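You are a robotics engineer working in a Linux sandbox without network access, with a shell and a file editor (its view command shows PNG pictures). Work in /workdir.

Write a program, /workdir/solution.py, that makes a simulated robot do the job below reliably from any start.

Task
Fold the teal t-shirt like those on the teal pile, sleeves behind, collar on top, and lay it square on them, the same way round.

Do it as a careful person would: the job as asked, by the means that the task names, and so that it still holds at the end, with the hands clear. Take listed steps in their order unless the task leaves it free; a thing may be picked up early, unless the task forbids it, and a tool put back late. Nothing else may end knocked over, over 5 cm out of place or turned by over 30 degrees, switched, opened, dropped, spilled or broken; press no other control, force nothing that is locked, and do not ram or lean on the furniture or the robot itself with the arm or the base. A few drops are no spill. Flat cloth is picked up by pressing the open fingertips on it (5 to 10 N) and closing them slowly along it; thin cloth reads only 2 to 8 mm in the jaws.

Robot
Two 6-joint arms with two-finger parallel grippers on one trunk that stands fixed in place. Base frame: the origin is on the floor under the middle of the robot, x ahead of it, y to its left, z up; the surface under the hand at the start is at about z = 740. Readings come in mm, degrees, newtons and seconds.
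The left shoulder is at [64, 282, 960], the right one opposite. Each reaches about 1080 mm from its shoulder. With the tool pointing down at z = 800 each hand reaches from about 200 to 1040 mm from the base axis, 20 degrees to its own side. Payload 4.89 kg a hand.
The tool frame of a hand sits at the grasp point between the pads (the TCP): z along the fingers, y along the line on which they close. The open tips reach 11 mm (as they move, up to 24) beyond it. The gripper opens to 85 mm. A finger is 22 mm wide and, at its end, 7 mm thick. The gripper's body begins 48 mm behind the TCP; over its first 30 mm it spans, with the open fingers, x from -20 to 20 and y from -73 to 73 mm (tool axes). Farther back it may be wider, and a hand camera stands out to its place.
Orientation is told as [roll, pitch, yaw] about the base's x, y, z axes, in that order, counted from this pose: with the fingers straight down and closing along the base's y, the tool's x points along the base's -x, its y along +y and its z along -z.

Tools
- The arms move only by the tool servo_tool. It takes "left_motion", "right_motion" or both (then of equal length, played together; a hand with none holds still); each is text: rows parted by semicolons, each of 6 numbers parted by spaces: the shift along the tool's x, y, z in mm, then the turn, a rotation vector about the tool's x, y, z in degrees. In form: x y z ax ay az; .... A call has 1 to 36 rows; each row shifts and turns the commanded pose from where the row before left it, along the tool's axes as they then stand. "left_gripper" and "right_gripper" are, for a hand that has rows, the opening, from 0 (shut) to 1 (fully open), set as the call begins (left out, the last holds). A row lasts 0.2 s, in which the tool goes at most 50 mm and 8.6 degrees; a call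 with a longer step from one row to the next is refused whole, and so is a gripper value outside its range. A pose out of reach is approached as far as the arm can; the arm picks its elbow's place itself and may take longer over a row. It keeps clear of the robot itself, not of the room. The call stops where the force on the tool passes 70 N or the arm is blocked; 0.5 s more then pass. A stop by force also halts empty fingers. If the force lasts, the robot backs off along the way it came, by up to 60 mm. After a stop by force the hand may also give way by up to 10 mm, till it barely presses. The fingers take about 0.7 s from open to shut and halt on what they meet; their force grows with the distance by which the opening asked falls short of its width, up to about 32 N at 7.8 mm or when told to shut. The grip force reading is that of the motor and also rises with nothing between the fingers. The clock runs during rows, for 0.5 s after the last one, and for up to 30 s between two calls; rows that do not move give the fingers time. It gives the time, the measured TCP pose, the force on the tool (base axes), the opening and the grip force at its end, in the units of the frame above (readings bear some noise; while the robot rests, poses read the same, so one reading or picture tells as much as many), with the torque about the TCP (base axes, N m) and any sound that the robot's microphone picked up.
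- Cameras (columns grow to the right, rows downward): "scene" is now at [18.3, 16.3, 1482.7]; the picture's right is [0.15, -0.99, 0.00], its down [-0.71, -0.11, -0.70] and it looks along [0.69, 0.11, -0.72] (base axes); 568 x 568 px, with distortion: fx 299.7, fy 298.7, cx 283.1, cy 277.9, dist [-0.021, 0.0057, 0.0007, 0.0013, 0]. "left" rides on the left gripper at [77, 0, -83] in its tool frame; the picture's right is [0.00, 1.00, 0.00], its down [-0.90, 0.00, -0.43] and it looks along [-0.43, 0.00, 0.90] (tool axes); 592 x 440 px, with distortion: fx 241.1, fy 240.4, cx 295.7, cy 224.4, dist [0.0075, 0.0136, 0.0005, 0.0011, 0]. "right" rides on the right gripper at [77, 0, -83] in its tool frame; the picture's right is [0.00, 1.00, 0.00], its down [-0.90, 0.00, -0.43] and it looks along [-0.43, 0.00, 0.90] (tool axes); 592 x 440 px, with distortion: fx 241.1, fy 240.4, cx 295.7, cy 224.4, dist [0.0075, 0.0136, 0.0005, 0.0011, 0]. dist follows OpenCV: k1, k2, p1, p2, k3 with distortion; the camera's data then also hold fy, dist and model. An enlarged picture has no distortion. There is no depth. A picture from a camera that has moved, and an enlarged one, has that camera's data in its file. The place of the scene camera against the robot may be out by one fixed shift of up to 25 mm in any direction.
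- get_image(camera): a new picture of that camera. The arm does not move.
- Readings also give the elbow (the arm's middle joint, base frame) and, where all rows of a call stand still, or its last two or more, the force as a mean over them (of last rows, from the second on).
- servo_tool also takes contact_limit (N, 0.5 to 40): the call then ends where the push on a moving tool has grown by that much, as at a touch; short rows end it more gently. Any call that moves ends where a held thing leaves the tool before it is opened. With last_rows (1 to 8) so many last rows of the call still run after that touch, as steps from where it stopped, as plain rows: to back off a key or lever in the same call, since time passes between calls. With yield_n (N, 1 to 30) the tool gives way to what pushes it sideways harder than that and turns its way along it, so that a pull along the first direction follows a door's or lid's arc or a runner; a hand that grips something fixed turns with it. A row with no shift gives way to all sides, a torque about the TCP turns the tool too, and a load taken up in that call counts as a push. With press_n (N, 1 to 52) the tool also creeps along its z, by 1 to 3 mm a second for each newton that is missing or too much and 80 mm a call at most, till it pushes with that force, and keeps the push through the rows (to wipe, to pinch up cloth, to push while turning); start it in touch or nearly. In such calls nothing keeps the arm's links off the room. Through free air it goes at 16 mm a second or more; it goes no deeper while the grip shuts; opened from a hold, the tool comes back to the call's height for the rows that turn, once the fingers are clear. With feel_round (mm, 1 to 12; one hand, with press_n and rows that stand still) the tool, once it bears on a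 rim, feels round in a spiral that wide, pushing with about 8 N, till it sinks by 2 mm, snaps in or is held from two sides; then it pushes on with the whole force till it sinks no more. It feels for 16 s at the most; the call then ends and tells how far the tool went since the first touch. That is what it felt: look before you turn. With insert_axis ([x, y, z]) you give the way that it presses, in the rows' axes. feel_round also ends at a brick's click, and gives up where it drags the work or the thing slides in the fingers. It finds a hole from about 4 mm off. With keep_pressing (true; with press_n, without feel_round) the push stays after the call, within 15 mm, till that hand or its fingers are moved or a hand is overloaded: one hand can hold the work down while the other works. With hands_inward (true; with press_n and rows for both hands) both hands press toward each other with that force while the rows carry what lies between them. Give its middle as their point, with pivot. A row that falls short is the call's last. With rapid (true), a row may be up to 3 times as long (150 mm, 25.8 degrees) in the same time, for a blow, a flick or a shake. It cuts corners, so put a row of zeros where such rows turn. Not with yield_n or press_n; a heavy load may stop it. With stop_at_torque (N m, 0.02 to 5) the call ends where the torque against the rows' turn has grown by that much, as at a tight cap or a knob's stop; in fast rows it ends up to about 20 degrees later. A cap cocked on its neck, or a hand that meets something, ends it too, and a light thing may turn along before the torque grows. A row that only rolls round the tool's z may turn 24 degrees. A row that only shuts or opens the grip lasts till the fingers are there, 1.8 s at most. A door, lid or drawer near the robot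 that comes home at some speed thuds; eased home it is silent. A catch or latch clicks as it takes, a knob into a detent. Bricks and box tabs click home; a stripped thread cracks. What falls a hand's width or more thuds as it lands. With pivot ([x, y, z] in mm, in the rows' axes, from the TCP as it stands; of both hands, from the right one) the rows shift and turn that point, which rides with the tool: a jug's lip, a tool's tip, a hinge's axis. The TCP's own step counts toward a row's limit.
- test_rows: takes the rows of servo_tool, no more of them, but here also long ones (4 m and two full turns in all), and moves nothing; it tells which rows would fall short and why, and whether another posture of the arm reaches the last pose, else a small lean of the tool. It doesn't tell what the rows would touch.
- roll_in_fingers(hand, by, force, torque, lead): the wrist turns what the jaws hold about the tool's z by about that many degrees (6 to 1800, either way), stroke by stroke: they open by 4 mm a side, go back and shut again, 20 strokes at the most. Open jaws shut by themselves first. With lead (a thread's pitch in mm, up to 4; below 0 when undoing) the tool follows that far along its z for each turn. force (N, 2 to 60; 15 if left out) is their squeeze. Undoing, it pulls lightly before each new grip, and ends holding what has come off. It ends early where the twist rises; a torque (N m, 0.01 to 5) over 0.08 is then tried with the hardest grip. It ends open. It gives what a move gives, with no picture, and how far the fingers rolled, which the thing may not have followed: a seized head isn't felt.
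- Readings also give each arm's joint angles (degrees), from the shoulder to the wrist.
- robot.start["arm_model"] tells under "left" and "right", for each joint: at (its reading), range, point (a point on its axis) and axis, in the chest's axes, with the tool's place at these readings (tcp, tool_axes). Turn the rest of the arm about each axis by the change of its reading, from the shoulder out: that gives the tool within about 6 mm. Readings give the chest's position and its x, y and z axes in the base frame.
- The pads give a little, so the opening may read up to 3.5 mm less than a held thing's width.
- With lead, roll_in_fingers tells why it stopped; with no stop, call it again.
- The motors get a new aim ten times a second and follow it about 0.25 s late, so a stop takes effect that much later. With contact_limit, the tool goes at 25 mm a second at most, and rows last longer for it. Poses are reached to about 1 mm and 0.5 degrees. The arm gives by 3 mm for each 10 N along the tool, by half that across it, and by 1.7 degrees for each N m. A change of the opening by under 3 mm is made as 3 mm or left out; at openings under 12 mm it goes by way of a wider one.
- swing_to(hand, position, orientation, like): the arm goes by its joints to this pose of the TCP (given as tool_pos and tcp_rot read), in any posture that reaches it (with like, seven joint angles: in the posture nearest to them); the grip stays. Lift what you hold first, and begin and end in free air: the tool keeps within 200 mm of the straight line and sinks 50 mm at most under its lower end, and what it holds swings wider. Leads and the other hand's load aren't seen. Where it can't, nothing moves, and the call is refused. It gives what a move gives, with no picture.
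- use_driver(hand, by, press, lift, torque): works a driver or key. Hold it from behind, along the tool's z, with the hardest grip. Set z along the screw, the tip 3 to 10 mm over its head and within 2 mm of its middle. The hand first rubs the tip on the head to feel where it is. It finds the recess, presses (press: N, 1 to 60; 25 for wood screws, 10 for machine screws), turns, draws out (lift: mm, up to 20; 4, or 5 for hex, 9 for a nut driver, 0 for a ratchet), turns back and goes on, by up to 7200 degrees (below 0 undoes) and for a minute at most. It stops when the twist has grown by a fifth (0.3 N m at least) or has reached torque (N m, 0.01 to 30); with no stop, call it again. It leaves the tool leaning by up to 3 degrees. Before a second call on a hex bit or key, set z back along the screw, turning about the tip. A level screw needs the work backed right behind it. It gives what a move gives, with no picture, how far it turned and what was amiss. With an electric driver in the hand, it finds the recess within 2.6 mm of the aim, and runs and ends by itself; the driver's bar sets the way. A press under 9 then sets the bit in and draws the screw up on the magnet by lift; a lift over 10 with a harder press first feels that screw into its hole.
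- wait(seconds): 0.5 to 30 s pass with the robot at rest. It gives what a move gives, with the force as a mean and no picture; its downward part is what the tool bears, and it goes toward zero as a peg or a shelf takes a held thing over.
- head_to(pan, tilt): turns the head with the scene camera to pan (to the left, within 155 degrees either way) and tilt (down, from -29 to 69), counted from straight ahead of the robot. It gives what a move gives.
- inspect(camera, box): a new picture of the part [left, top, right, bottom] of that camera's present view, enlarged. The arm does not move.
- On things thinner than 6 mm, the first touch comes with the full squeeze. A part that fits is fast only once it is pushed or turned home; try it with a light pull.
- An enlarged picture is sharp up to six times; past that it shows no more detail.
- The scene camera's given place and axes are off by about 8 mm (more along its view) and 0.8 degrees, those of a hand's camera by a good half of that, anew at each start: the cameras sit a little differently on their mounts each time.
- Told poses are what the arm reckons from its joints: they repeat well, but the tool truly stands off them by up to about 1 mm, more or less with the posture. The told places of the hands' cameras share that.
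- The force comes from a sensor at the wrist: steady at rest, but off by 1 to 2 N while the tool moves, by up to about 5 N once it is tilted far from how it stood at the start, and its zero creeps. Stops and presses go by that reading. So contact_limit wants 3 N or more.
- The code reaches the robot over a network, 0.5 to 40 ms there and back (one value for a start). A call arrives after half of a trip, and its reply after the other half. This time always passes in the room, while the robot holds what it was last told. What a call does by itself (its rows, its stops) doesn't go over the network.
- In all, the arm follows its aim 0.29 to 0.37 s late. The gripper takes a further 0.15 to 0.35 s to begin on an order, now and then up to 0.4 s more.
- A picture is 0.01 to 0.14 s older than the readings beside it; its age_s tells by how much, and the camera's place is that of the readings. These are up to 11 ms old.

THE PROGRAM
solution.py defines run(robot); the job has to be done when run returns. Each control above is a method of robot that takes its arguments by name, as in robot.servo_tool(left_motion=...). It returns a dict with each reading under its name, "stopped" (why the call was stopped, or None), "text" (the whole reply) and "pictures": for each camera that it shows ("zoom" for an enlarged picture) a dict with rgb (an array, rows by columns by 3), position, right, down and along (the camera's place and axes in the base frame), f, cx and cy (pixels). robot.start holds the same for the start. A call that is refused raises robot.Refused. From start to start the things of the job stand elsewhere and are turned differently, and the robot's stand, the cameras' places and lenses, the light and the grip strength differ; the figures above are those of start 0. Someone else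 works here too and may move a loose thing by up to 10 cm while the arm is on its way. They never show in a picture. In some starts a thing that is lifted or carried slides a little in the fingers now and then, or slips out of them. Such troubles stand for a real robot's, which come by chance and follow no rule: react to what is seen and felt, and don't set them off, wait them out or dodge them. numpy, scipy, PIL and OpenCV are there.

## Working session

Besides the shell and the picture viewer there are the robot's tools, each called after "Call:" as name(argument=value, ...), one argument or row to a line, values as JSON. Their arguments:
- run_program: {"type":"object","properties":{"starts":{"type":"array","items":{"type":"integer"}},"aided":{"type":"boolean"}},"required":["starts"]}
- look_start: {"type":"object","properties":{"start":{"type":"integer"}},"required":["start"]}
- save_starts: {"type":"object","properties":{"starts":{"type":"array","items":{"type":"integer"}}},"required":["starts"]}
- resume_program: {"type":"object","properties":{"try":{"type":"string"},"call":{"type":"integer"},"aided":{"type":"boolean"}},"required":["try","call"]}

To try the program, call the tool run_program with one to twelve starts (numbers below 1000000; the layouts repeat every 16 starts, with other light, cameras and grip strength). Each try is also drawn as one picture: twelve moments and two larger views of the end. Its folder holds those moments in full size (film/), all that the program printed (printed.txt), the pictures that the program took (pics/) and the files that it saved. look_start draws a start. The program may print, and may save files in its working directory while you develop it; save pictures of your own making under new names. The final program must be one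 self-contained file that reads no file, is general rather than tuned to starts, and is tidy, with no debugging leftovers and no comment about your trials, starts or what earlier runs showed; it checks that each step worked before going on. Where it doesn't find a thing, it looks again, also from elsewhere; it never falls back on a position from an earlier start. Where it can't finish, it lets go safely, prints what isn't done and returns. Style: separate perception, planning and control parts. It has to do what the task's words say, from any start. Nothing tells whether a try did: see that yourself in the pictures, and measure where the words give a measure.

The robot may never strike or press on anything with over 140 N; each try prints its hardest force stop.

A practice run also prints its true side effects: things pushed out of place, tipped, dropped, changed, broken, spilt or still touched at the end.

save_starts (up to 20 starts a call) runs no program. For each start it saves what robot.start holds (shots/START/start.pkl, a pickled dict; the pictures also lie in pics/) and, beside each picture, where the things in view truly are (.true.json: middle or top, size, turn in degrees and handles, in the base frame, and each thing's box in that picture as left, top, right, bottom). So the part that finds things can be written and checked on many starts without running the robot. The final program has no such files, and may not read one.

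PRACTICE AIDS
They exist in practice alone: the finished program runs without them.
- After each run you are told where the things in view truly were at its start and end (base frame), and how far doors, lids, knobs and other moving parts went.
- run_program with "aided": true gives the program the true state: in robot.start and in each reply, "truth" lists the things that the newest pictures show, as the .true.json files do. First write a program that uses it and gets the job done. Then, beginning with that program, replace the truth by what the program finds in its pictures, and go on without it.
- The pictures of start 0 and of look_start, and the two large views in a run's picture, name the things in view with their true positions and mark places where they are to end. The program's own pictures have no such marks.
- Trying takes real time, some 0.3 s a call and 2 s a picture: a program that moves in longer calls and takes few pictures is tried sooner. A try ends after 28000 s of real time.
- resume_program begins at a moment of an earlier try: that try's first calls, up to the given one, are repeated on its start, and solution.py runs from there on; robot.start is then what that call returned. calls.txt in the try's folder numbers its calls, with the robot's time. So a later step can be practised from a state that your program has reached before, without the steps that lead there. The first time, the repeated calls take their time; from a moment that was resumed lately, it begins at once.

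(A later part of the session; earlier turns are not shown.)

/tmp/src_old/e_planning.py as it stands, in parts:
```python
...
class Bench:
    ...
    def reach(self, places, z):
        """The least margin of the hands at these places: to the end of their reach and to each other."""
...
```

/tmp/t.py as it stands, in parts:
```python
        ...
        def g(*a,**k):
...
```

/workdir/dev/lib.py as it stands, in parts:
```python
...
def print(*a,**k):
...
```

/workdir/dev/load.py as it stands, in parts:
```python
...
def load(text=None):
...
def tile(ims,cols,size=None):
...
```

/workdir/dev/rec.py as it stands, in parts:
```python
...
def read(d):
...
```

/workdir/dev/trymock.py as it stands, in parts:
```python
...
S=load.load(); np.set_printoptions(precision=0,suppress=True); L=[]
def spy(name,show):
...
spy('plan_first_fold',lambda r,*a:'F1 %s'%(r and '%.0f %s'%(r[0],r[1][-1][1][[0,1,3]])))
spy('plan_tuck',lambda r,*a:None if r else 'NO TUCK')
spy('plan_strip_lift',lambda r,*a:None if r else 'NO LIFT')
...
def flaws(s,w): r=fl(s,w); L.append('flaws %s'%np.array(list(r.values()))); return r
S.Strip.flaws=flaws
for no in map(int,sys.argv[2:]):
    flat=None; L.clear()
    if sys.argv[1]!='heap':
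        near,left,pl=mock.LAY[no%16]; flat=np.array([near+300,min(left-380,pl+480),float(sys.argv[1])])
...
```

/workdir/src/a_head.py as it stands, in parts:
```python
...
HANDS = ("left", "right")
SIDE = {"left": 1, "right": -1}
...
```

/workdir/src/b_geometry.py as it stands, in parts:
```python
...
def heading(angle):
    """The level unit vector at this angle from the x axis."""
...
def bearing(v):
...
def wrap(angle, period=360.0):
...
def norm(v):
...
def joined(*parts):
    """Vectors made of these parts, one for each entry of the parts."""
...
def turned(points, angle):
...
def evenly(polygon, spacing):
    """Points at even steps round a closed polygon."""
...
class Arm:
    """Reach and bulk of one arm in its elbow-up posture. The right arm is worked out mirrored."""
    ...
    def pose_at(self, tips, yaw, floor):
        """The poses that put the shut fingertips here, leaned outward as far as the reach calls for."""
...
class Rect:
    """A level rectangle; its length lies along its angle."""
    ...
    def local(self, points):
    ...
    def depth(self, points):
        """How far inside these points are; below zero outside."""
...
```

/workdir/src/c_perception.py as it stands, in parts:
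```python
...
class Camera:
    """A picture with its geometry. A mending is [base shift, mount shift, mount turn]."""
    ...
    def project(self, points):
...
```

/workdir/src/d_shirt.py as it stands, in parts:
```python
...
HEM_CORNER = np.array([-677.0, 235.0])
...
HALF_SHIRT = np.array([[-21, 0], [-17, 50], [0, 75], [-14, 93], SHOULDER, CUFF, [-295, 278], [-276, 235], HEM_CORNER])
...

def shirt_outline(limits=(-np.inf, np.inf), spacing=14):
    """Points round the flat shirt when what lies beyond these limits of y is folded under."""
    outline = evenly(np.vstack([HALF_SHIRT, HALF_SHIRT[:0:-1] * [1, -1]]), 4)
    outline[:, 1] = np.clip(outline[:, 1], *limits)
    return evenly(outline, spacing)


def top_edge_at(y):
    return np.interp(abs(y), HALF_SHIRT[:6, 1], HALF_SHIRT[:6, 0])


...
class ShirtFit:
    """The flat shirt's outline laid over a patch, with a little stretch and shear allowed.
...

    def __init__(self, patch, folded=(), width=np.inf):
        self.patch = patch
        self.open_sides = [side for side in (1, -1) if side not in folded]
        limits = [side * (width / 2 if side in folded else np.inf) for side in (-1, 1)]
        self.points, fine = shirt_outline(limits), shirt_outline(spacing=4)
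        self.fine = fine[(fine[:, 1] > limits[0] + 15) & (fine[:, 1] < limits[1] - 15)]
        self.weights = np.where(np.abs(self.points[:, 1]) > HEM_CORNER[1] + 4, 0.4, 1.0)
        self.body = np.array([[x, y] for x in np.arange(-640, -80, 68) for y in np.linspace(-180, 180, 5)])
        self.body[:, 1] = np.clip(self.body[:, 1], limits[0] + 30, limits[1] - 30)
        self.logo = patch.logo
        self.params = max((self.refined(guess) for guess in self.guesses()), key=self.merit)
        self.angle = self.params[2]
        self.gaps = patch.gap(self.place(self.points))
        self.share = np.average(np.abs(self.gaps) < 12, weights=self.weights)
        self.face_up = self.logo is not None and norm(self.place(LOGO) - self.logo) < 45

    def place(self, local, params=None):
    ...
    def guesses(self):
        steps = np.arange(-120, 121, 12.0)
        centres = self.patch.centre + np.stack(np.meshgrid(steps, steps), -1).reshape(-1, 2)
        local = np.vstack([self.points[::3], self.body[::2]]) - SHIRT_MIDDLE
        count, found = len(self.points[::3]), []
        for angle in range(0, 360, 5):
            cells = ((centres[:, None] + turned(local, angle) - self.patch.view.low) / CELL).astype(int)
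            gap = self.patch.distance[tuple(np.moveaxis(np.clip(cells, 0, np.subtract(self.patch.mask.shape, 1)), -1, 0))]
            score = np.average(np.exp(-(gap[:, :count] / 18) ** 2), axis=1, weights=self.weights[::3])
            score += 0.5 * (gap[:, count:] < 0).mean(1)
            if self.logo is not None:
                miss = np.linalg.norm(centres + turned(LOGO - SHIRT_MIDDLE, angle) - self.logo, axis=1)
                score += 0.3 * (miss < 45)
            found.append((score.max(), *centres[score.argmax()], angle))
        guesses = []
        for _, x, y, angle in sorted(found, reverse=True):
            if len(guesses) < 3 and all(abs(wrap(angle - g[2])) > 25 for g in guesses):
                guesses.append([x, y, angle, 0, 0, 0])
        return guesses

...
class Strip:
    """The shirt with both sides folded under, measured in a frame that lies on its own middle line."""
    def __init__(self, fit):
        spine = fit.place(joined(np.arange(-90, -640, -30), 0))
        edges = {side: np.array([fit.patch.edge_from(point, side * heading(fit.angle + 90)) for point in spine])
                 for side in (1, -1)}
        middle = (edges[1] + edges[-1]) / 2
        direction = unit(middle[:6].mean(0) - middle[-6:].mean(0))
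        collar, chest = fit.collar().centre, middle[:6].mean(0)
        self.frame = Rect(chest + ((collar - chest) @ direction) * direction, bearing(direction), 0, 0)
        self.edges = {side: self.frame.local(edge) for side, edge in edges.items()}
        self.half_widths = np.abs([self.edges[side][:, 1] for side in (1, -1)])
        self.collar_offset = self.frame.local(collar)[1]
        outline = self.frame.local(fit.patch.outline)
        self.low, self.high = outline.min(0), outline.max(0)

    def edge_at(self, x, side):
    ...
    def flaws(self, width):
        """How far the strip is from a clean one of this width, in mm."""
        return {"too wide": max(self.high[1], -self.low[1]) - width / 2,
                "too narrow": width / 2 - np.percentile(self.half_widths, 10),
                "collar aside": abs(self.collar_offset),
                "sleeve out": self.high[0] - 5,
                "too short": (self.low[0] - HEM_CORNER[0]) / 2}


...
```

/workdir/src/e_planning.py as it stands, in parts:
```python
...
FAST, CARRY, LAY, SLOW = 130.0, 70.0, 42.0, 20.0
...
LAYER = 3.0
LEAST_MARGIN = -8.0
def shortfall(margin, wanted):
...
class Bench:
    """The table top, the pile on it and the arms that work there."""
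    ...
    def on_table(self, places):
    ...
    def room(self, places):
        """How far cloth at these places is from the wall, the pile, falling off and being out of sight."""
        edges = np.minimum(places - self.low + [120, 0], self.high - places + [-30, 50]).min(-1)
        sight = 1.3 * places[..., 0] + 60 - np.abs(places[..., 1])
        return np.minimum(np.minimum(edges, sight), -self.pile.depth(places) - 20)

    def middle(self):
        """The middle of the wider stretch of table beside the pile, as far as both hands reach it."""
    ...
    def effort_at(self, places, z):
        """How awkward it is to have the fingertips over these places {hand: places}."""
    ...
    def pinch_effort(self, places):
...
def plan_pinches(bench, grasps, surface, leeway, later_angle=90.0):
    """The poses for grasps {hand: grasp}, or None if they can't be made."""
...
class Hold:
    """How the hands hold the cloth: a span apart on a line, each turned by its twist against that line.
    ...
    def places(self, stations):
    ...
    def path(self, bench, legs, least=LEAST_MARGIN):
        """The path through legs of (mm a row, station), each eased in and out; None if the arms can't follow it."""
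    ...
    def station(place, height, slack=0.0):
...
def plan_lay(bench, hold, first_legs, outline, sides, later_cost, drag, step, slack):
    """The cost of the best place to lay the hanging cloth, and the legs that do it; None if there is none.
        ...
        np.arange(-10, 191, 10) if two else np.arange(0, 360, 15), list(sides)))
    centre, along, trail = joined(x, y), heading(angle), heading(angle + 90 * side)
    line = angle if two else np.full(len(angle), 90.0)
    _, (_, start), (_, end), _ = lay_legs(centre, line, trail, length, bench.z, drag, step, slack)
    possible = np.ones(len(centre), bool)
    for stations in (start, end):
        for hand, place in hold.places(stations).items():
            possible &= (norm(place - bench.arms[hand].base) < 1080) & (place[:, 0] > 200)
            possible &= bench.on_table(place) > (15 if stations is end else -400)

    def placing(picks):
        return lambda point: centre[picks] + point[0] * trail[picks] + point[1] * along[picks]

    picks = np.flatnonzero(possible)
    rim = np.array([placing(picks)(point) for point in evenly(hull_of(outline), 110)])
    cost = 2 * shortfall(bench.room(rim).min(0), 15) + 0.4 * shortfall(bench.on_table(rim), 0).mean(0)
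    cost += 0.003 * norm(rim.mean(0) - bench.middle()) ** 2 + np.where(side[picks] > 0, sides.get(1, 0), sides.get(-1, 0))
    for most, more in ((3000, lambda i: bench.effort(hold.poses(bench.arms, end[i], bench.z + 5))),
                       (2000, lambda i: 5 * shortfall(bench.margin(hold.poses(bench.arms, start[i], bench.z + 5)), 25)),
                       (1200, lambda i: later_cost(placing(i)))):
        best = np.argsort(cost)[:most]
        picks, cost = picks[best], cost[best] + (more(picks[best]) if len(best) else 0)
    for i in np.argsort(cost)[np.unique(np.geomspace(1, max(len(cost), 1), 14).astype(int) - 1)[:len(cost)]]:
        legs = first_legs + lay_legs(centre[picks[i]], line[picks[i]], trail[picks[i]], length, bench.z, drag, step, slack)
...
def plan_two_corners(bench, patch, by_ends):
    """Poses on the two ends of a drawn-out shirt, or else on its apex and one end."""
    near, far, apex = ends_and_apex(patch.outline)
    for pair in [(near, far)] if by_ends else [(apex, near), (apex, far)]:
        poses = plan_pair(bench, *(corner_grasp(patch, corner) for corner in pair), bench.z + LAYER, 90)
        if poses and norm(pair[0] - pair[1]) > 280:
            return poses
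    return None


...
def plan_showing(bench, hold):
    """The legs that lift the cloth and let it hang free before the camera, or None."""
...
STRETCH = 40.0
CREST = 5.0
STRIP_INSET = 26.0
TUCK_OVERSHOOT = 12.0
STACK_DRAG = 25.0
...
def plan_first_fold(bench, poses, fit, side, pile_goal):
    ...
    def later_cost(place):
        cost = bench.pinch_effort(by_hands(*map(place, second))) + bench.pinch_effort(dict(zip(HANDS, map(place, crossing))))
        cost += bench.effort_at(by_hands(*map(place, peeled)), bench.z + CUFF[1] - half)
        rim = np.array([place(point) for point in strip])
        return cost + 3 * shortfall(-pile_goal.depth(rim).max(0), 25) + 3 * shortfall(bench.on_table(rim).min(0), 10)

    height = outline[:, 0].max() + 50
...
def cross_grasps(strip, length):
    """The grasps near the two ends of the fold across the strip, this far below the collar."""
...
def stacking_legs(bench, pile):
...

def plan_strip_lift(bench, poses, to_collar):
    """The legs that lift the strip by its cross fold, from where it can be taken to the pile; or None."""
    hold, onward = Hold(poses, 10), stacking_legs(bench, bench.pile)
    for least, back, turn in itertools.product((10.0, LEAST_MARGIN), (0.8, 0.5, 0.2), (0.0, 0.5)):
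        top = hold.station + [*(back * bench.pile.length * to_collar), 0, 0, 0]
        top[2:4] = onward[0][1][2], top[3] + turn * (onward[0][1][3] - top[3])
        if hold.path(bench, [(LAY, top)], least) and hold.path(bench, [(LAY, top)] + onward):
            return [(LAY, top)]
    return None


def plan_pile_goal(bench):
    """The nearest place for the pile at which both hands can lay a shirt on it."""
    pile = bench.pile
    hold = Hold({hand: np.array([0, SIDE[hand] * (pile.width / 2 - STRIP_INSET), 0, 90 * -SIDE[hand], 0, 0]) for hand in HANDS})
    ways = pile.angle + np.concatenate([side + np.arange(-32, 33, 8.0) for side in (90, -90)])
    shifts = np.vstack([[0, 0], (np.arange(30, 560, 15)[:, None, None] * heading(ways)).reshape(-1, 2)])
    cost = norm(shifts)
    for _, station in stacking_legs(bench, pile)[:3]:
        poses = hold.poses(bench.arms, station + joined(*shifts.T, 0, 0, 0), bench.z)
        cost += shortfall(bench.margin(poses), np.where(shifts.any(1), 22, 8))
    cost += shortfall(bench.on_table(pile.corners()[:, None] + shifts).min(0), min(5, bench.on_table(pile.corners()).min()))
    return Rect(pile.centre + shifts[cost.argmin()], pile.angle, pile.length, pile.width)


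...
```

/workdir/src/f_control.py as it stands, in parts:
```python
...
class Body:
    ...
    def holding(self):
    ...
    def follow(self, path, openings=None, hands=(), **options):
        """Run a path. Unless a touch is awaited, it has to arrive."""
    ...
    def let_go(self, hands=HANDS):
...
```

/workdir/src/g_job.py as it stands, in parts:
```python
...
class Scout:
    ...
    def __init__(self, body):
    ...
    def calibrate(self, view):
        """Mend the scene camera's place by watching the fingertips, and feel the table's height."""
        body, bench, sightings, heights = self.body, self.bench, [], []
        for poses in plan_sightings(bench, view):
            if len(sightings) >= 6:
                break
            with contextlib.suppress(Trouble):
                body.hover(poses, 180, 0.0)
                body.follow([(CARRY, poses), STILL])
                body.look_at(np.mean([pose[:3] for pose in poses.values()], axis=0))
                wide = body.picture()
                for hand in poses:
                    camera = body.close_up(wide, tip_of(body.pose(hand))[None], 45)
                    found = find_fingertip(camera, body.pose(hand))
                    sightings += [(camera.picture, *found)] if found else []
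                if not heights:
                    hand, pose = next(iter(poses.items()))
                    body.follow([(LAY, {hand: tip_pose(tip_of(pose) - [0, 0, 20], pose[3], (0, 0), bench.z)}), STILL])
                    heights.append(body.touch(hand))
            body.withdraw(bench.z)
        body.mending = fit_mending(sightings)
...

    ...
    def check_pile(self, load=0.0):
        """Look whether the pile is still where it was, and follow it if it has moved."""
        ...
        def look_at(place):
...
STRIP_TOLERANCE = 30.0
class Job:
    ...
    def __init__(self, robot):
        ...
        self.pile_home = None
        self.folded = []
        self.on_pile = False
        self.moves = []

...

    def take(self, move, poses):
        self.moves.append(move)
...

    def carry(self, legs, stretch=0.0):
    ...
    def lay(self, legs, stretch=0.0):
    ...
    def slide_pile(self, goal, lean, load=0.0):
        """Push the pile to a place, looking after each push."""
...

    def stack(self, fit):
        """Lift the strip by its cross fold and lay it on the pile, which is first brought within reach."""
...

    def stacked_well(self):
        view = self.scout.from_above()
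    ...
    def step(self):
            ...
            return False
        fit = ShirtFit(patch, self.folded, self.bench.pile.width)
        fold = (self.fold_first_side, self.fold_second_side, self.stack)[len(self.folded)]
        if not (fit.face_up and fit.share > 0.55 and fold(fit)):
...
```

```bash
cd /workdir; python3 - <<'EOF'
p='src/d_shirt.py'; t=open(p).read()
old=t[t.index('def shirt_outline'):t.index('def top_edge_at')]
t=t.replace(old,'''def shirt_outline(limits=(-np.inf, np.inf), length=np.inf, spacing=14):
    """Points round the flat shirt when what lies beyond these limits of y and this length is folded under."""
    outline = evenly(np.vstack([HALF_SHIRT, HALF_SHIRT[:0:-1] * [1, -1]]), 4)
    return evenly(outline.clip([-length, limits[0]], [np.inf, limits[1]]), spacing)


''')
t=t.replace("def __init__(self, patch, folded=(), width=np.inf):","def __init__(self, patch, folded=(), width=np.inf, length=np.inf):")
t=t.replace("self.points, fine = shirt_outline(limits), shirt_outline(spacing=4)","self.points, fine = shirt_outline(limits, length), shirt_outline(spacing=4)\n        self.length = -self.points[:, 0].min()")
t=t.replace("""        self.body = np.array([[x, y] for x in np.arange(-640, -80, 68) for y in np.linspace(-180, 180, 5)])
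        self.body[:, 1] = np.clip(self.body[:, 1], limits[0] + 30, limits[1] - 30)
""","""        self.body = np.array([[x, np.clip(y, limits[0] + 30, limits[1] - 30)]
                              for x in np.linspace(37 - self.length, -96, 9) for y in np.linspace(-180, 180, 5)])
""")
t=t.replace("""        centres = self.patch.centre + np.stack(np.meshgrid(steps, steps), -1).reshape(-1, 2)
""","""        round_centre = self.patch.centre + np.stack(np.meshgrid(steps, steps), -1).reshape(-1, 2)
""")
t=t.replace("""        for angle in range(0, 360, 5):
""","""        for angle in range(0, 360, 5):
            centres = round_centre - turned(local.mean(0), angle)
""")
t=t.replace("spine = fit.place(joined(np.arange(-90, -640, -30), 0))","spine = fit.place(joined(np.linspace(-90, 40 - fit.length, 18), 0))")
t=t.replace("""        self.low, self.high = outline.min(0), outline.max(0)
""","""        self.low, self.high, self.full_length = outline.min(0), outline.max(0), fit.length
""")
t=t.replace('"too short": (self.low[0] - HEM_CORNER[0]) / 2}','"too short": (self.full_length + self.low[0]) / 2}')
open(p,'w').write(t)

p='src/e_planning.py'; t=open(p).read()
t=t.replace("""            possible &= bench.on_table(place) > (15 if stations is end else -400)
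""","""    for place in hold.places(end).values():
        possible &= (bench.on_table(place) > 15) & (bench.pile.depth(place) < -55)
""")
t=t.replace("""    cost = 2 * shortfall(bench.room(rim).min(0), 15) + 0.4""","""    cost = 2 * shortfall(bench.room(rim).min(0), 15) + 0.4""")
t=t.replace("return np.minimum(np.minimum(edges, sight), -self.pile.depth(places) - 20)","return np.minimum(np.minimum(edges, sight), -1.5 * self.pile.depth(places) - 40)")
t=t.replace("""        if poses and norm(pair[0] - pair[1]) > 280:
""","""        if poses and norm(pair[0] - pair[1]) > 280 and plan_showing(bench, Hold(poses)):
""")
t=t.replace("""        return cost + 3 * shortfall(-pile_goal.depth(rim).max(0), 25) + 3 * shortfall(bench.on_table(rim).min(0), 10)
""","""        in_the_way = np.minimum(3 * shortfall(-pile_goal.depth(rim).max(0), 45), 3000)
        return cost + in_the_way + 3 * shortfall(bench.on_table(rim).min(0), 15)
""")
old=t[t.index('def plan_strip_lift'):t.index('def plan_pile_goal')]
t=t.replace(old,'''def plan_strip_lift(bench, hold, to_collar, onward):
    """The legs that lift the strip by its cross fold, so that the onward legs can follow; or None."""
    for least, back, turn in itertools.product((10.0, LEAST_MARGIN), (0.8, 0.5, 0.2, -0.1), (0.0, 0.5)):
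        top = hold.station + [*(back * bench.pile.length * to_collar), 0, turn * (bench.pile.angle + 90 - hold.station[3]), 0]
        top[2] = bench.pile_top + bench.pile.length + 55
        if hold.path(bench, [(LAY, top)], least) and hold.path(bench, [(LAY, top)] + onward):
            return [(LAY, top)]
    return None


def plan_packet(bench, hold, lift, pile_goal):
    """The legs that lay the lifted strip on the table, folded and clear of where the pile has to go; or None."""
    length, half = bench.pile.length + 20, bench.pile.width / 2
    outline = np.array([[0, half], [length, half], [length, -half], [0, -half]])

    def later_cost(place):
        rim = np.array([place(point) for point in evenly(outline, 70)])
        turn = wrap(bearing(place([1, 0]) - place([0, 0])) - bench.pile.angle)
        cost = bench.pinch_effort({hand: place([15, SIDE[hand] * (half - STRIP_INSET)]) for hand in HANDS}) + turn ** 2
        return cost + 3 * shortfall(-pile_goal.depth(rim).max(0), 90) + 3 * shortfall(bench.on_table(rim).min(0), 25)

    plan = plan_lay(bench, hold, lift, outline, {-1: 0.0}, later_cost, STACK_DRAG, SLOW * 1.4, 0.0)
    return plan and [(min(step, LAY), station) for step, station in plan[1]]


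''')
open(p,'w').write(t)

p='src/g_job.py'; t=open(p).read()
old=t[t.index('    def stack(self, fit):'):t.index('    def stacked_well')]
t=t.replace(old,'''    def fold_across(self, fit):
        """Fold the hem under. That is done in laying the shirt on the pile, if there is room to get at the pile."""
        bench, strip = self.bench, Strip(fit)
        if max(strip.flaws(bench.pile.width).values()) > STRIP_TOLERANCE:
            return False
        goal = plan_pile_goal(bench)
        if goal.depth(fit.patch.outline).max() < -20 and self.stack(strip, bench.pile.length + CROSS_CREST):
            return True
        if self.moves[-1] == "packet":
            return False
        length = bench.pile.length + CROSS_CREST + 14
        poses = plan_pinches(bench, cross_grasps(strip, length), bench.z + 2 * LAYER, 30, bench.pile.angle + 90)
        lift = poses and plan_strip_lift(bench, Hold(poses, 10), heading(strip.frame.angle), [])
        legs = lift and plan_packet(bench, Hold(poses, 10), lift, goal)
        if legs:
            self.take("packet", poses)
            self.lay(legs, 10)
            self.length = length
        return bool(legs)

    def stack(self, strip, length):
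        """Lift the strip this far below its collar and lay it on the pile, which is first brought within reach."""
        body, bench = self.body, self.bench
        if self.pile_home is None:
            self.pile_home = bench.pile.centre.copy()
        self.slide_pile(plan_pile_goal(bench).centre, 0)
        grasps = cross_grasps(strip, min(length, -strip.low[0] - 16))
        poses = plan_pinches(bench, grasps, bench.z + 2 * LAYER, 30, bench.pile.angle + 90)
        lift = poses and plan_strip_lift(bench, Hold(poses, 10), heading(strip.frame.angle), stacking_legs(bench, bench.pile))
        if not lift:
            return False
        body.look_at([*bench.pile.centre, bench.z])
        self.take("stack", poses)
        self.forget_folds()
        self.on_pile = True
        self.carry(lift, 10)
        self.scout.check_pile()
        self.lay(stacking_legs(bench, bench.pile))
        return True

''')
t=t.replace("""        self.folded = []
        self.on_pile = False
""","""        self.folded, self.length = [], np.inf
        self.on_pile = False
""")
t=t.replace("""    def take(self, move, poses):""","""    def forget_folds(self):
        self.folded, self.length = [], np.inf

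    def take(self, move, poses):""")
t=t.replace("""        self.folded = []
        self.body.look_at""","""        self.forget_folds()
        self.body.look_at""")
t=t.replace("""            self.folded = []
            hand = min(held""","""            self.forget_folds()
            hand = min(held""")
t=t.replace("""        with contextlib.suppress(Trouble):
            for hand in body.holding():
                low = body.arms[hand].pose_at(np.append(bench.middle(), bench.z + 60), 0, bench.z)
                body.follow([(CARRY, {hand: low})])
                body.let_go([hand])
""","""            with contextlib.suppress(Trouble):
                if hand in body.holding():
                    body.follow([(CARRY, {hand: body.arms[hand].pose_at(np.append(bench.middle(), bench.z + 60), 0, bench.z)})])
""")
t=t.replace("fit = ShirtFit(patch, self.folded, self.bench.pile.width)","fit = ShirtFit(patch, self.folded, self.bench.pile.width, self.length)")
t=t.replace("self.fold_second_side, self.stack)","self.fold_second_side, self.fold_across)")
open(p,'w').write(t)
p='src/e_planning.py'; t=open(p).read(); t=t.replace("CREST = 5.0\n","CREST = 5.0\nCROSS_CREST = 10.0\n"); open(p,'w').write(t)
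p='dev/trymock.py'; t=open(p).read(); t=t.replace("spy('plan_tuck'","spy('plan_packet',lambda r,*a:'packet %s'%(r and r[-1][1][[0,1,3]]))\nspy('plan_pile_goal',lambda r,*a:'goal %s'%r.centre if not any('goal' in l for l in L) else None)\nspy('plan_tuck'")
t=t.replace("S.Strip.flaws=flaws","""S.Strip.flaws=flaws
fo=S.ShirtFit.fold_offsets
def fo2(s,side): r=fo(s,side); L.append('offsets %s share %.2f'%(r,s.share)); return r
S.ShirtFit.fold_offsets=fo2""");open(p,'w').write(t)
EOF
export OMP_NUM_THREADS=1 OPENBLAS_NUM_THREADS=1; (N=4 timeout 560 python3 dev/trymock.py 90 2 4 10 11 > /tmp/a.txt 2>&1 &) ; N=4 timeout 560 python3 dev/trymock.py 90 5 8 13 14; sleep 5; cat /tmp/a.txt
```

```text
5 490 ['first side', 'second side', 'apex', 'apex'] clock 88 real 15 x -275..258 y 198..826 neck [-123.  786.] pile moved 0 [] 0 
     goal [ 705. -241.]; F1 4037 [933. -24.  70.]; offsets [164.  92.] share 0.67; flaws [17. 29. 31. -4.  2.]; NO LIFT; lay [517.  72.  90.]; nopinch [543. 377. 959. 255.]; NO SHOW; lay [1061.    8.   90.]
8 445 ['first side', 'second side', 'stack'] clock 130 real 14 x -184..182 y -148..395 neck [156. 253.] pile moved 2 [] 0 
     goal [ 672. -320.]; F1 2010 [855. 200.  80.]; offsets [160.  97.] share 0.75; flaws [13. 32. 26. -7.  2.]
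13 450 ['first side', 'second side', 'packet', 'apex'] clock 91 real 23 x -259..308 y 342..782 neck [ 23. 364.] pile moved 0 [] 0 
     goal [ 667. -286.]; F1 3190 [891.   8.  70.]; offsets [161. 147.] share 0.72; flaws [15. 23. 27. -5.  3.]; packet [603. 328.  50.]; flaws [111. -30.  46.  -7.  -5.]; lay [923.   8.  90.]
14 240 ['first side', 'second side', 'packet', 'apex', 'trouble', 'one corner'] clock 129 real 22 x -76..462 y 244..810 neck [ 35. 328.] pile moved 0 [] 0 
     goal [ 514. -269.]; F1 4059 [811. 146.  80.]; offsets [164. 163.] share 0.87; flaws [21. 21. 28. -4. -2.]; packet [363. 210. 100.]; flaws [ 94. -19.  18.  -4.   0.]; lay None; TROUBLE ['apex'] no way to carry the shirt; lay [ 363. -110.   90.]
2 435 ['first side', 'apex', 'hem and shoulder', 'shoulder and shoulder'] clock 129 real 27 x -350..72 y 229..933 neck [-48. 890.] pile moved 0 [] 0 
     goal [ 662. -308.]; F1 2930 [845. 168.  80.]; offsets [159.  58.] share 0.68; edge None; lay [1037.  168.   70.]; edge hem and shoulder; lay [973. -24. 110.]; edge shoulder and shoulder; lay [685. 296. 170.]
4 405 ['first side', 'apex', 'hem and shoulder', 'hem and shoulder'] clock 93 real 24 x -494..117 y 177..905 neck [-359.  786.] pile moved 0 [] 0 
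     goal [ 653. -177.]; F1 3034 [847.   8.  70.]; offsets [160.  79.] share 0.71; edge None; nopinch [507. 371. 936. 287.]; NO SHOW; lay [911. 104. 110.]; edge hem and shoulder; lay [911. 136. 110.]; edge hem and shoulder; lay [879. 136. 110.]
10 200 ['first side', 'apex', 'trouble', 'apex', 'apex', 'trouble', 'one corner'] clock 127 real 22 x 53..397 y 121..860 neck [225. 280.] pile moved 0 [] 0 
     goal [440. -36.]; F1 80134 [835. 330.  90.]; offsets [165.   0.] share 0.65; edge None; nopinch [384. 563. 848. 623.]; nopinch [848. 623. 384. 563.]; TROUBLE ['apex'] the fingers caught no cloth; nopinch [396. 583. 865. 545.]; nopinch [865. 545. 396. 583.]; lay [867. 394.  90.]; nopinch [531. 695. 526. 133.]; nopinch [526. 133. 531. 695.]; edge None; nopinch [343. 595. 872. 677.]; nopinch [872. 677. 343. 595.]; lay None; TROUBLE ['apex'] no way to carry the shirt; lay [707.  10.  90.]
```

```bash
cd /workdir; cat /tmp/a.txt | tail -2 | cut -c1-400; python3 -c "
import cv2,numpy as np
a=[cv2.imread(f'/tmp/mock{n}.png') for n in (4,14)]; print(a[0].shape); cv2.imwrite('/tmp/o.png',np.vstack([a[0][:158*3],a[1][:158*6]]))"
```

```text
10 200 ['first side', 'apex', 'trouble', 'apex', 'apex', 'trouble', 'one corner'] clock 127 real 22 x 53..397 y 121..860 neck [225. 280.] pile moved 0 [] 0 
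     goal [440. -36.]; F1 80134 [835. 330.  90.]; offsets [165.   0.] share 0.65; edge None; nopinch [384. 563. 848. 623.]; nopinch [848. 623. 384. 563.]; TROUBLE ['apex'] the fingers caught no cloth; nopinch [396. 583. 865. 545.]; nopinch [865. 545. 396. 583.]; lay [867. 394.  90.]; nopinch [531. 695. 526. 133.]; nopinch [526. 133. 531. 695.]; edge None; nopinch [343. 595. 872. 677.]; nopinch [87
(1264, 1536, 3)
```

View /tmp/o.png

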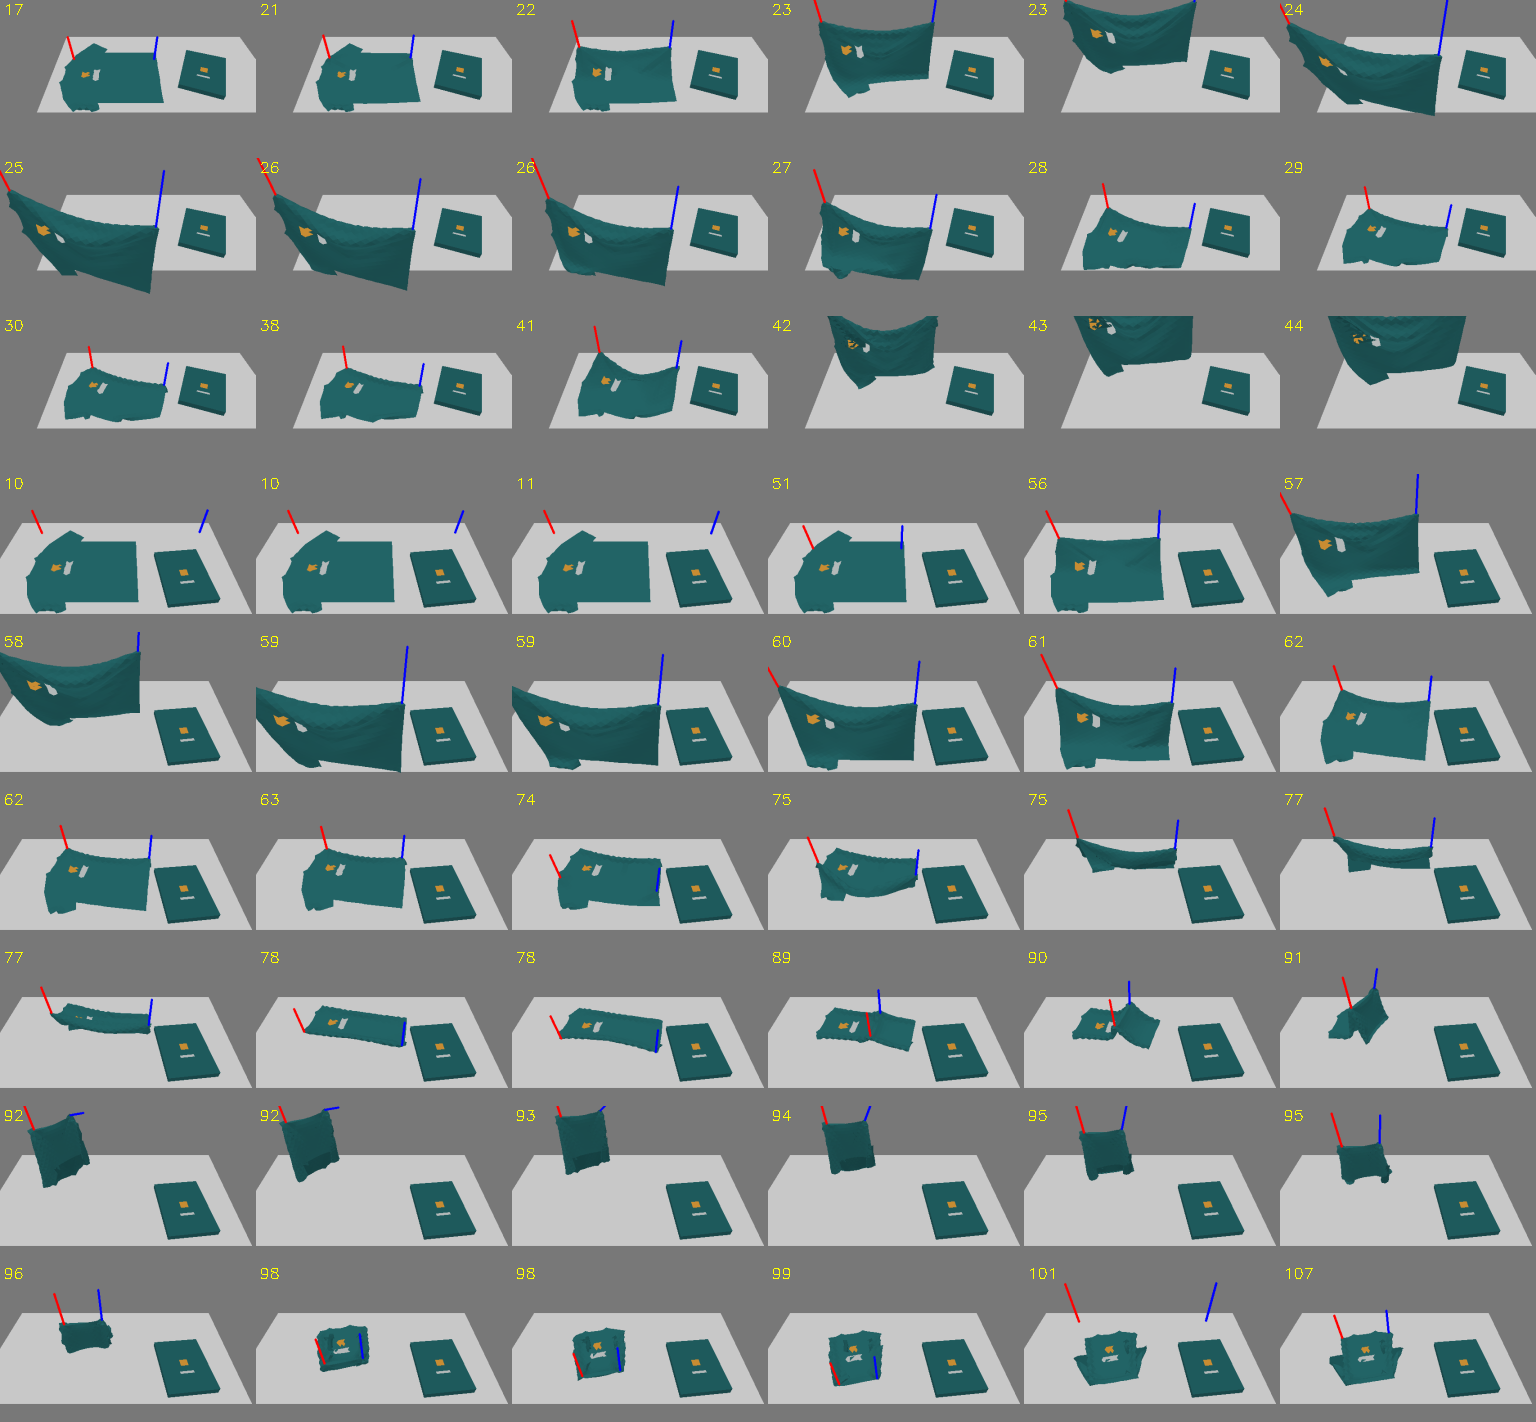

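```bash
cd /workdir; cat > /tmp/q.py <<'EOF'
import sys; sys.path.insert(0,'dev')
import rec,load,numpy as np,cv2
S=load.load(); ims=[]
for no in (26,25):
    R=rec.read(f'runs/008_start{no}'); W=[]
    for i,(n,k,r) in enumerate(R):
        if n=='note:seen':
            W.append([x[2]['pictures']['scene'] for x in R[:i] if x[0]=='get_image'][-1])
    for p in W[:2]:
        cam=S.Camera(p); im=np.ascontiguousarray(cam.rgb[...,::-1])
        for k,c in ((1.3,(0,255,255)),(2.1,(0,0,255))):
            x=np.arange(200,900,20.); uv=cam.project(np.c_[x,k*x+60,np.full(len(x),740)]); cv2.polylines(im,[uv.astype('i4')],False,c,1)
        ims.append(im)
cv2.imwrite('/tmp/o.png',load.tile(ims,4,450))
EOF
python3 /tmp/q.py
```

```text
(no output)
```

View /tmp/o.png

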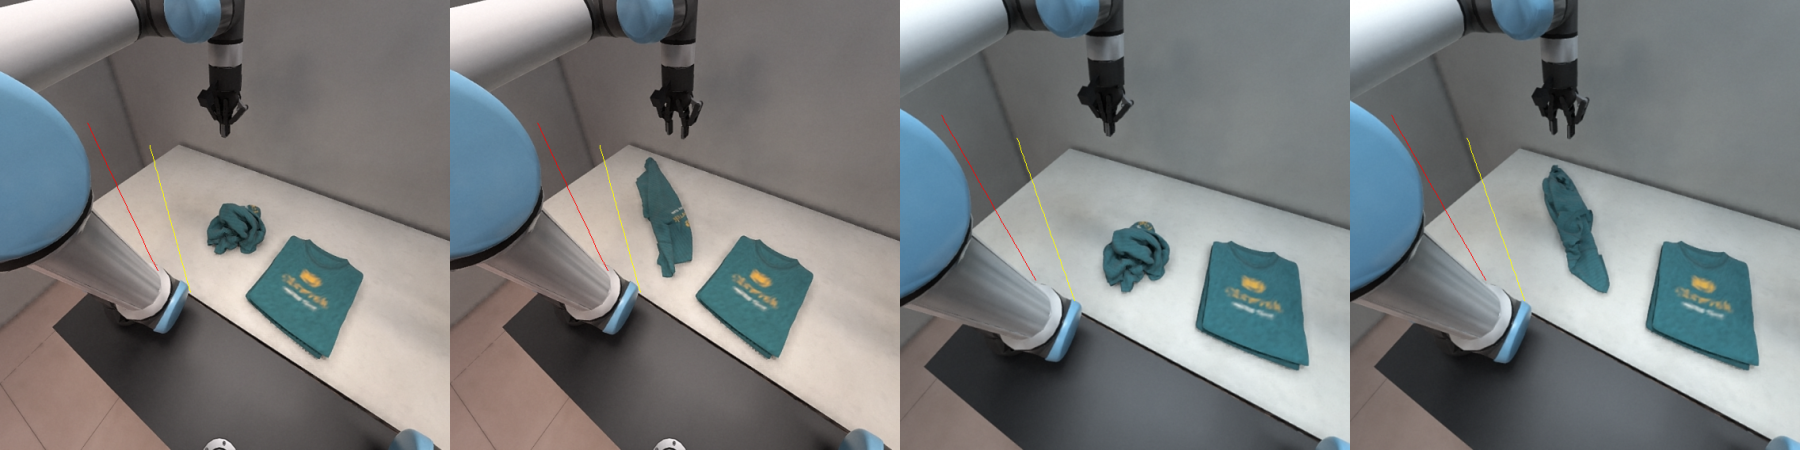

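```bash
cd /workdir; sed -i 's/sight = 1.3 \* places\[..., 0\] + 60/sight = 2 * places[..., 0] + 50/' src/e_planning.py; cat > dev/bench.py <<'EOF'
import sys,pickle,json,glob; sys.path.insert(0,'/workdir/dev')
import numpy as np,mock
def make(S,no):
    st=pickle.load(open(f'/workdir/shots/{no}/start.pkl','rb')); ch=np.array(st['chest position'])
    arms={h:S.Arm(h,st['arm_model'][h],ch) for h in S.HANDS}; tr=[]
    for f in glob.glob(f'/workdir/shots/{no%16}/pics/*.true.json')+glob.glob(f'/workdir/shots/{no%16+16}/pics/*.true.json'): tr+=json.load(open(f))['things']
    P=[t for t in tr if t['name'].startswith('folded')]; near,left,pl=mock.LAY[no%16]
    pile=S.Rect(np.array(P[0]['centre'][:2],float),S.wrap(P[0]['yaw']+90,180),364,281) if P else S.Rect(np.array([near+335.,pl-160]),0,364,281)
    return S.Bench(arms,np.array([near,left-1500.]),np.array([near+740.,left]),740.,pile,778.)
EOF
cat > /tmp/q.py <<'EOF'
import sys; sys.path.insert(0,'dev')
import load,bench,numpy as np
S=load.load(); b=bench.make(S,5)
for th in (90,80,70,55,40,-70,-90):
    print('theta',th)
    for x in (600,700,800,900):
        row=''
        for y in range(-200,401,50):
            f=S.Rect(np.array([x,y]),th,0,0); g={h:(f.place([0,S.SIDE[h]*115]),th) for h in S.HANDS}
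            p=S.plan_pinches(b,g,746,30,90); l=p and S.plan_strip_lift(b,S.Hold(p,10),S.heading(th),[])
            e=b.pinch_effort({h:v[0] for h,v in g.items()}); e2=b.effort_at({h:v[0] for h,v in g.items()},1190)
            row+=' %s%2d/%2d'%('L' if l else 'p' if p else '-',min(99,e/1000),min(99,e2/1000))
        print(x,row)
EOF
python3 /tmp/q.py
```

```text
theta 90
600  -12/ 0 -11/ 3 -11/ 9 -10/12 - 9/14 - 8/12 - 8/11 - 7/ 7 - 8/ 3 - 9/ 2 -10/ 2 -11/ 3 -29/ 3
700  L 5/ 2 L 4/10 L 3/24 L 3/38 L 2/33 L 3/23 L 7/17 L 9/12 L 9/ 8 L 8/ 7 L11/ 7 -32/17 -67/32
800  L 5/16 p10/26 p16/34 p22/38 p25/34 p29/30 p26/27 p22/20 -22/15 -38/17 -71/35 -99/66 -99/99
900  p25/48 p49/63 p64/63 p61/41 p52/34 -45/28 -39/23 -64/31 -98/54 -99/85 -99/99 -99/99 -99/99
theta 80
600  -10/ 0 - 9/ 2 - 8/ 3 - 7/ 4 - 7/ 4 - 7/ 3 - 6/ 1 - 6/ 0 - 6/ 0 - 7/ 0 - 8/ 1 -10/ 1 -14/ 2
700  L 3/ 0 L 2/ 5 L 2/12 L 1/16 L 0/12 L 0/ 7 L 1/ 3 L 1/ 2 L 1/ 1 L 3/ 1 L 6/ 2 -23/ 5 -50/21
800  L 3/ 7 L 5/12 L 7/15 p10/15 p11/12 p10/ 9 L 9/ 8 L 7/ 7 L11/ 6 -28/17 -55/25 -95/51 -99/89
900  p15/29 p29/34 p37/32 p30/22 p24/15 -22/12 -30/17 -52/23 -82/42 -99/70 -99/99 -99/99 -99/99
theta 70
600  - 7/ 0 - 6/ 0 - 5/ 0 - 5/ 0 - 5/ 0 - 5/ 0 - 5/ 0 - 5/ 0 - 5/ 0 - 5/ 0 - 6/ 0 - 7/ 1 - 9/ 1
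700  L 1/ 0 L 1/ 1 L 0/ 4 L 0/ 4 L 0/ 2 L 0/ 0 L 0/ 0 L 0/ 0 L 0/ 0 L 2/ 1 L 4/ 1 -21/ 2 -34/17
800  L 1/ 1 L 1/ 2 L 1/ 3 L 2/ 3 L 2/ 2 L 1/ 1 L 2/ 1 L 3/ 1 L 6/ 2 -22/ 4 -39/17 -73/36 -99/69
900  L 6/12 p13/12 p15/11 L10/ 7 L 8/ 5 L10/ 4 -23/ 6 -39/17 -64/30 -98/54 -99/86 -99/99 -99/99
theta 55
600  L 2/ 0 L 2/ 0 L 2/ 0 L 2/ 0 L 2/ 0 L 2/ 0 L 2/ 0 L 2/ 0 L 2/ 0 L 2/ 0 L 2/ 0 L 3/ 0 L 5/ 1
700  L 0/ 0 L 0/ 0 L 0/ 0 L 0/ 0 L 0/ 0 L 0/ 0 L 0/ 0 L 0/ 0 L 0/ 0 L 0/ 0 L 2/ 1 - 4/ 1 -22/ 3
800  L 0/ 0 L 0/ 0 L 0/ 0 L 0/ 0 L 0/ 0 L 0/ 0 L 0/ 0 L 1/ 1 L 3/ 1 - 7/ 2 -23/ 5 -43/17 -79/40
900  L 1/ 1 L 1/ 1 L 1/ 1 L 2/ 1 L 3/ 1 L 4/ 2 - 9/ 2 -23/ 5 -38/17 -65/31 -99/55 -99/90 -99/99
theta 40
600  L 0/ 0 L 0/ 0 L 0/ 0 L 0/ 0 L 0/ 0 L 0/ 0 L 0/ 0 L 0/ 0 L 0/ 0 L 0/ 0 L 0/ 0 L 0/ 0 L 2/ 0
700  L 0/ 0 L 0/ 0 L 0/ 0 L 0/ 0 L 0/ 0 L 0/ 0 L 0/ 0 L 0/ 0 L 0/ 0 L 0/ 0 L 0/ 0 L 2/ 1 - 7/ 2
800  L 0/ 0 L 0/ 0 L 0/ 0 L 0/ 0 L 0/ 0 L 0/ 0 L 0/ 0 L 0/ 0 L 1/ 1 - 3/ 1 - 7/ 2 -23/ 5 -48/19
900  L 0/ 1 L 0/ 1 L 0/ 1 L 1/ 1 L 1/ 1 L 2/ 1 - 4/ 1 - 8/ 2 -22/ 4 -36/17 -63/30 -99/55 -99/91
theta -70
600  - 5/ 0 - 5/ 0 - 5/ 0 - 5/ 0 - 5/ 0 - 5/ 0 - 5/ 0 - 6/ 0 - 7/ 0 - 8/ 0 - 9/ 0 -10/ 0 - 7/ 0
700  L 0/ 0 L 0/ 0 L 0/ 0 L 0/ 0 L 0/ 2 L 0/ 4 L 0/ 4 L 1/ 1 L 1/ 0 L 2/ 0 L 3/ 0 L 0/ 0 L 0/ 0
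800  L 6/ 2 L 3/ 1 L 2/ 1 L 1/ 1 L 2/ 2 L 2/ 3 L 1/ 3 L 1/ 3 L 1/ 1 L 0/ 1 L 0/ 1 L 1/ 1 L 3/ 1
900  -64/30 -39/17 -23/ 6 L10/ 4 L 8/ 5 L10/ 7 p15/11 p13/12 L 6/12 L 2/10 L 4/ 8 L 9/ 6 -27/18
theta -90
600  - 8/ 3 - 7/ 7 - 8/11 - 8/12 - 9/14 -10/12 -11/ 9 -11/ 4 -12/ 0 -12/ 0 -12/ 0 -12/ 1 - 7/ 6
700  L 9/ 8 L 9/12 L 7/17 L 3/23 L 2/33 L 3/38 L 3/24 L 4/10 L 5/ 2 L 5/ 0 L 3/ 0 L 0/ 0 L 1/ 3
800  -22/15 p22/20 p26/27 p29/30 p25/34 p22/38 p16/34 p10/26 L 5/16 L 0/ 9 L 0/ 3 L 2/ 1 L 7/ 2
900  -99/54 -65/31 -39/23 -45/28 p52/34 p61/41 p64/63 p49/63 p25/48 L 9/36 L 7/22 -24/24 -47/27
```

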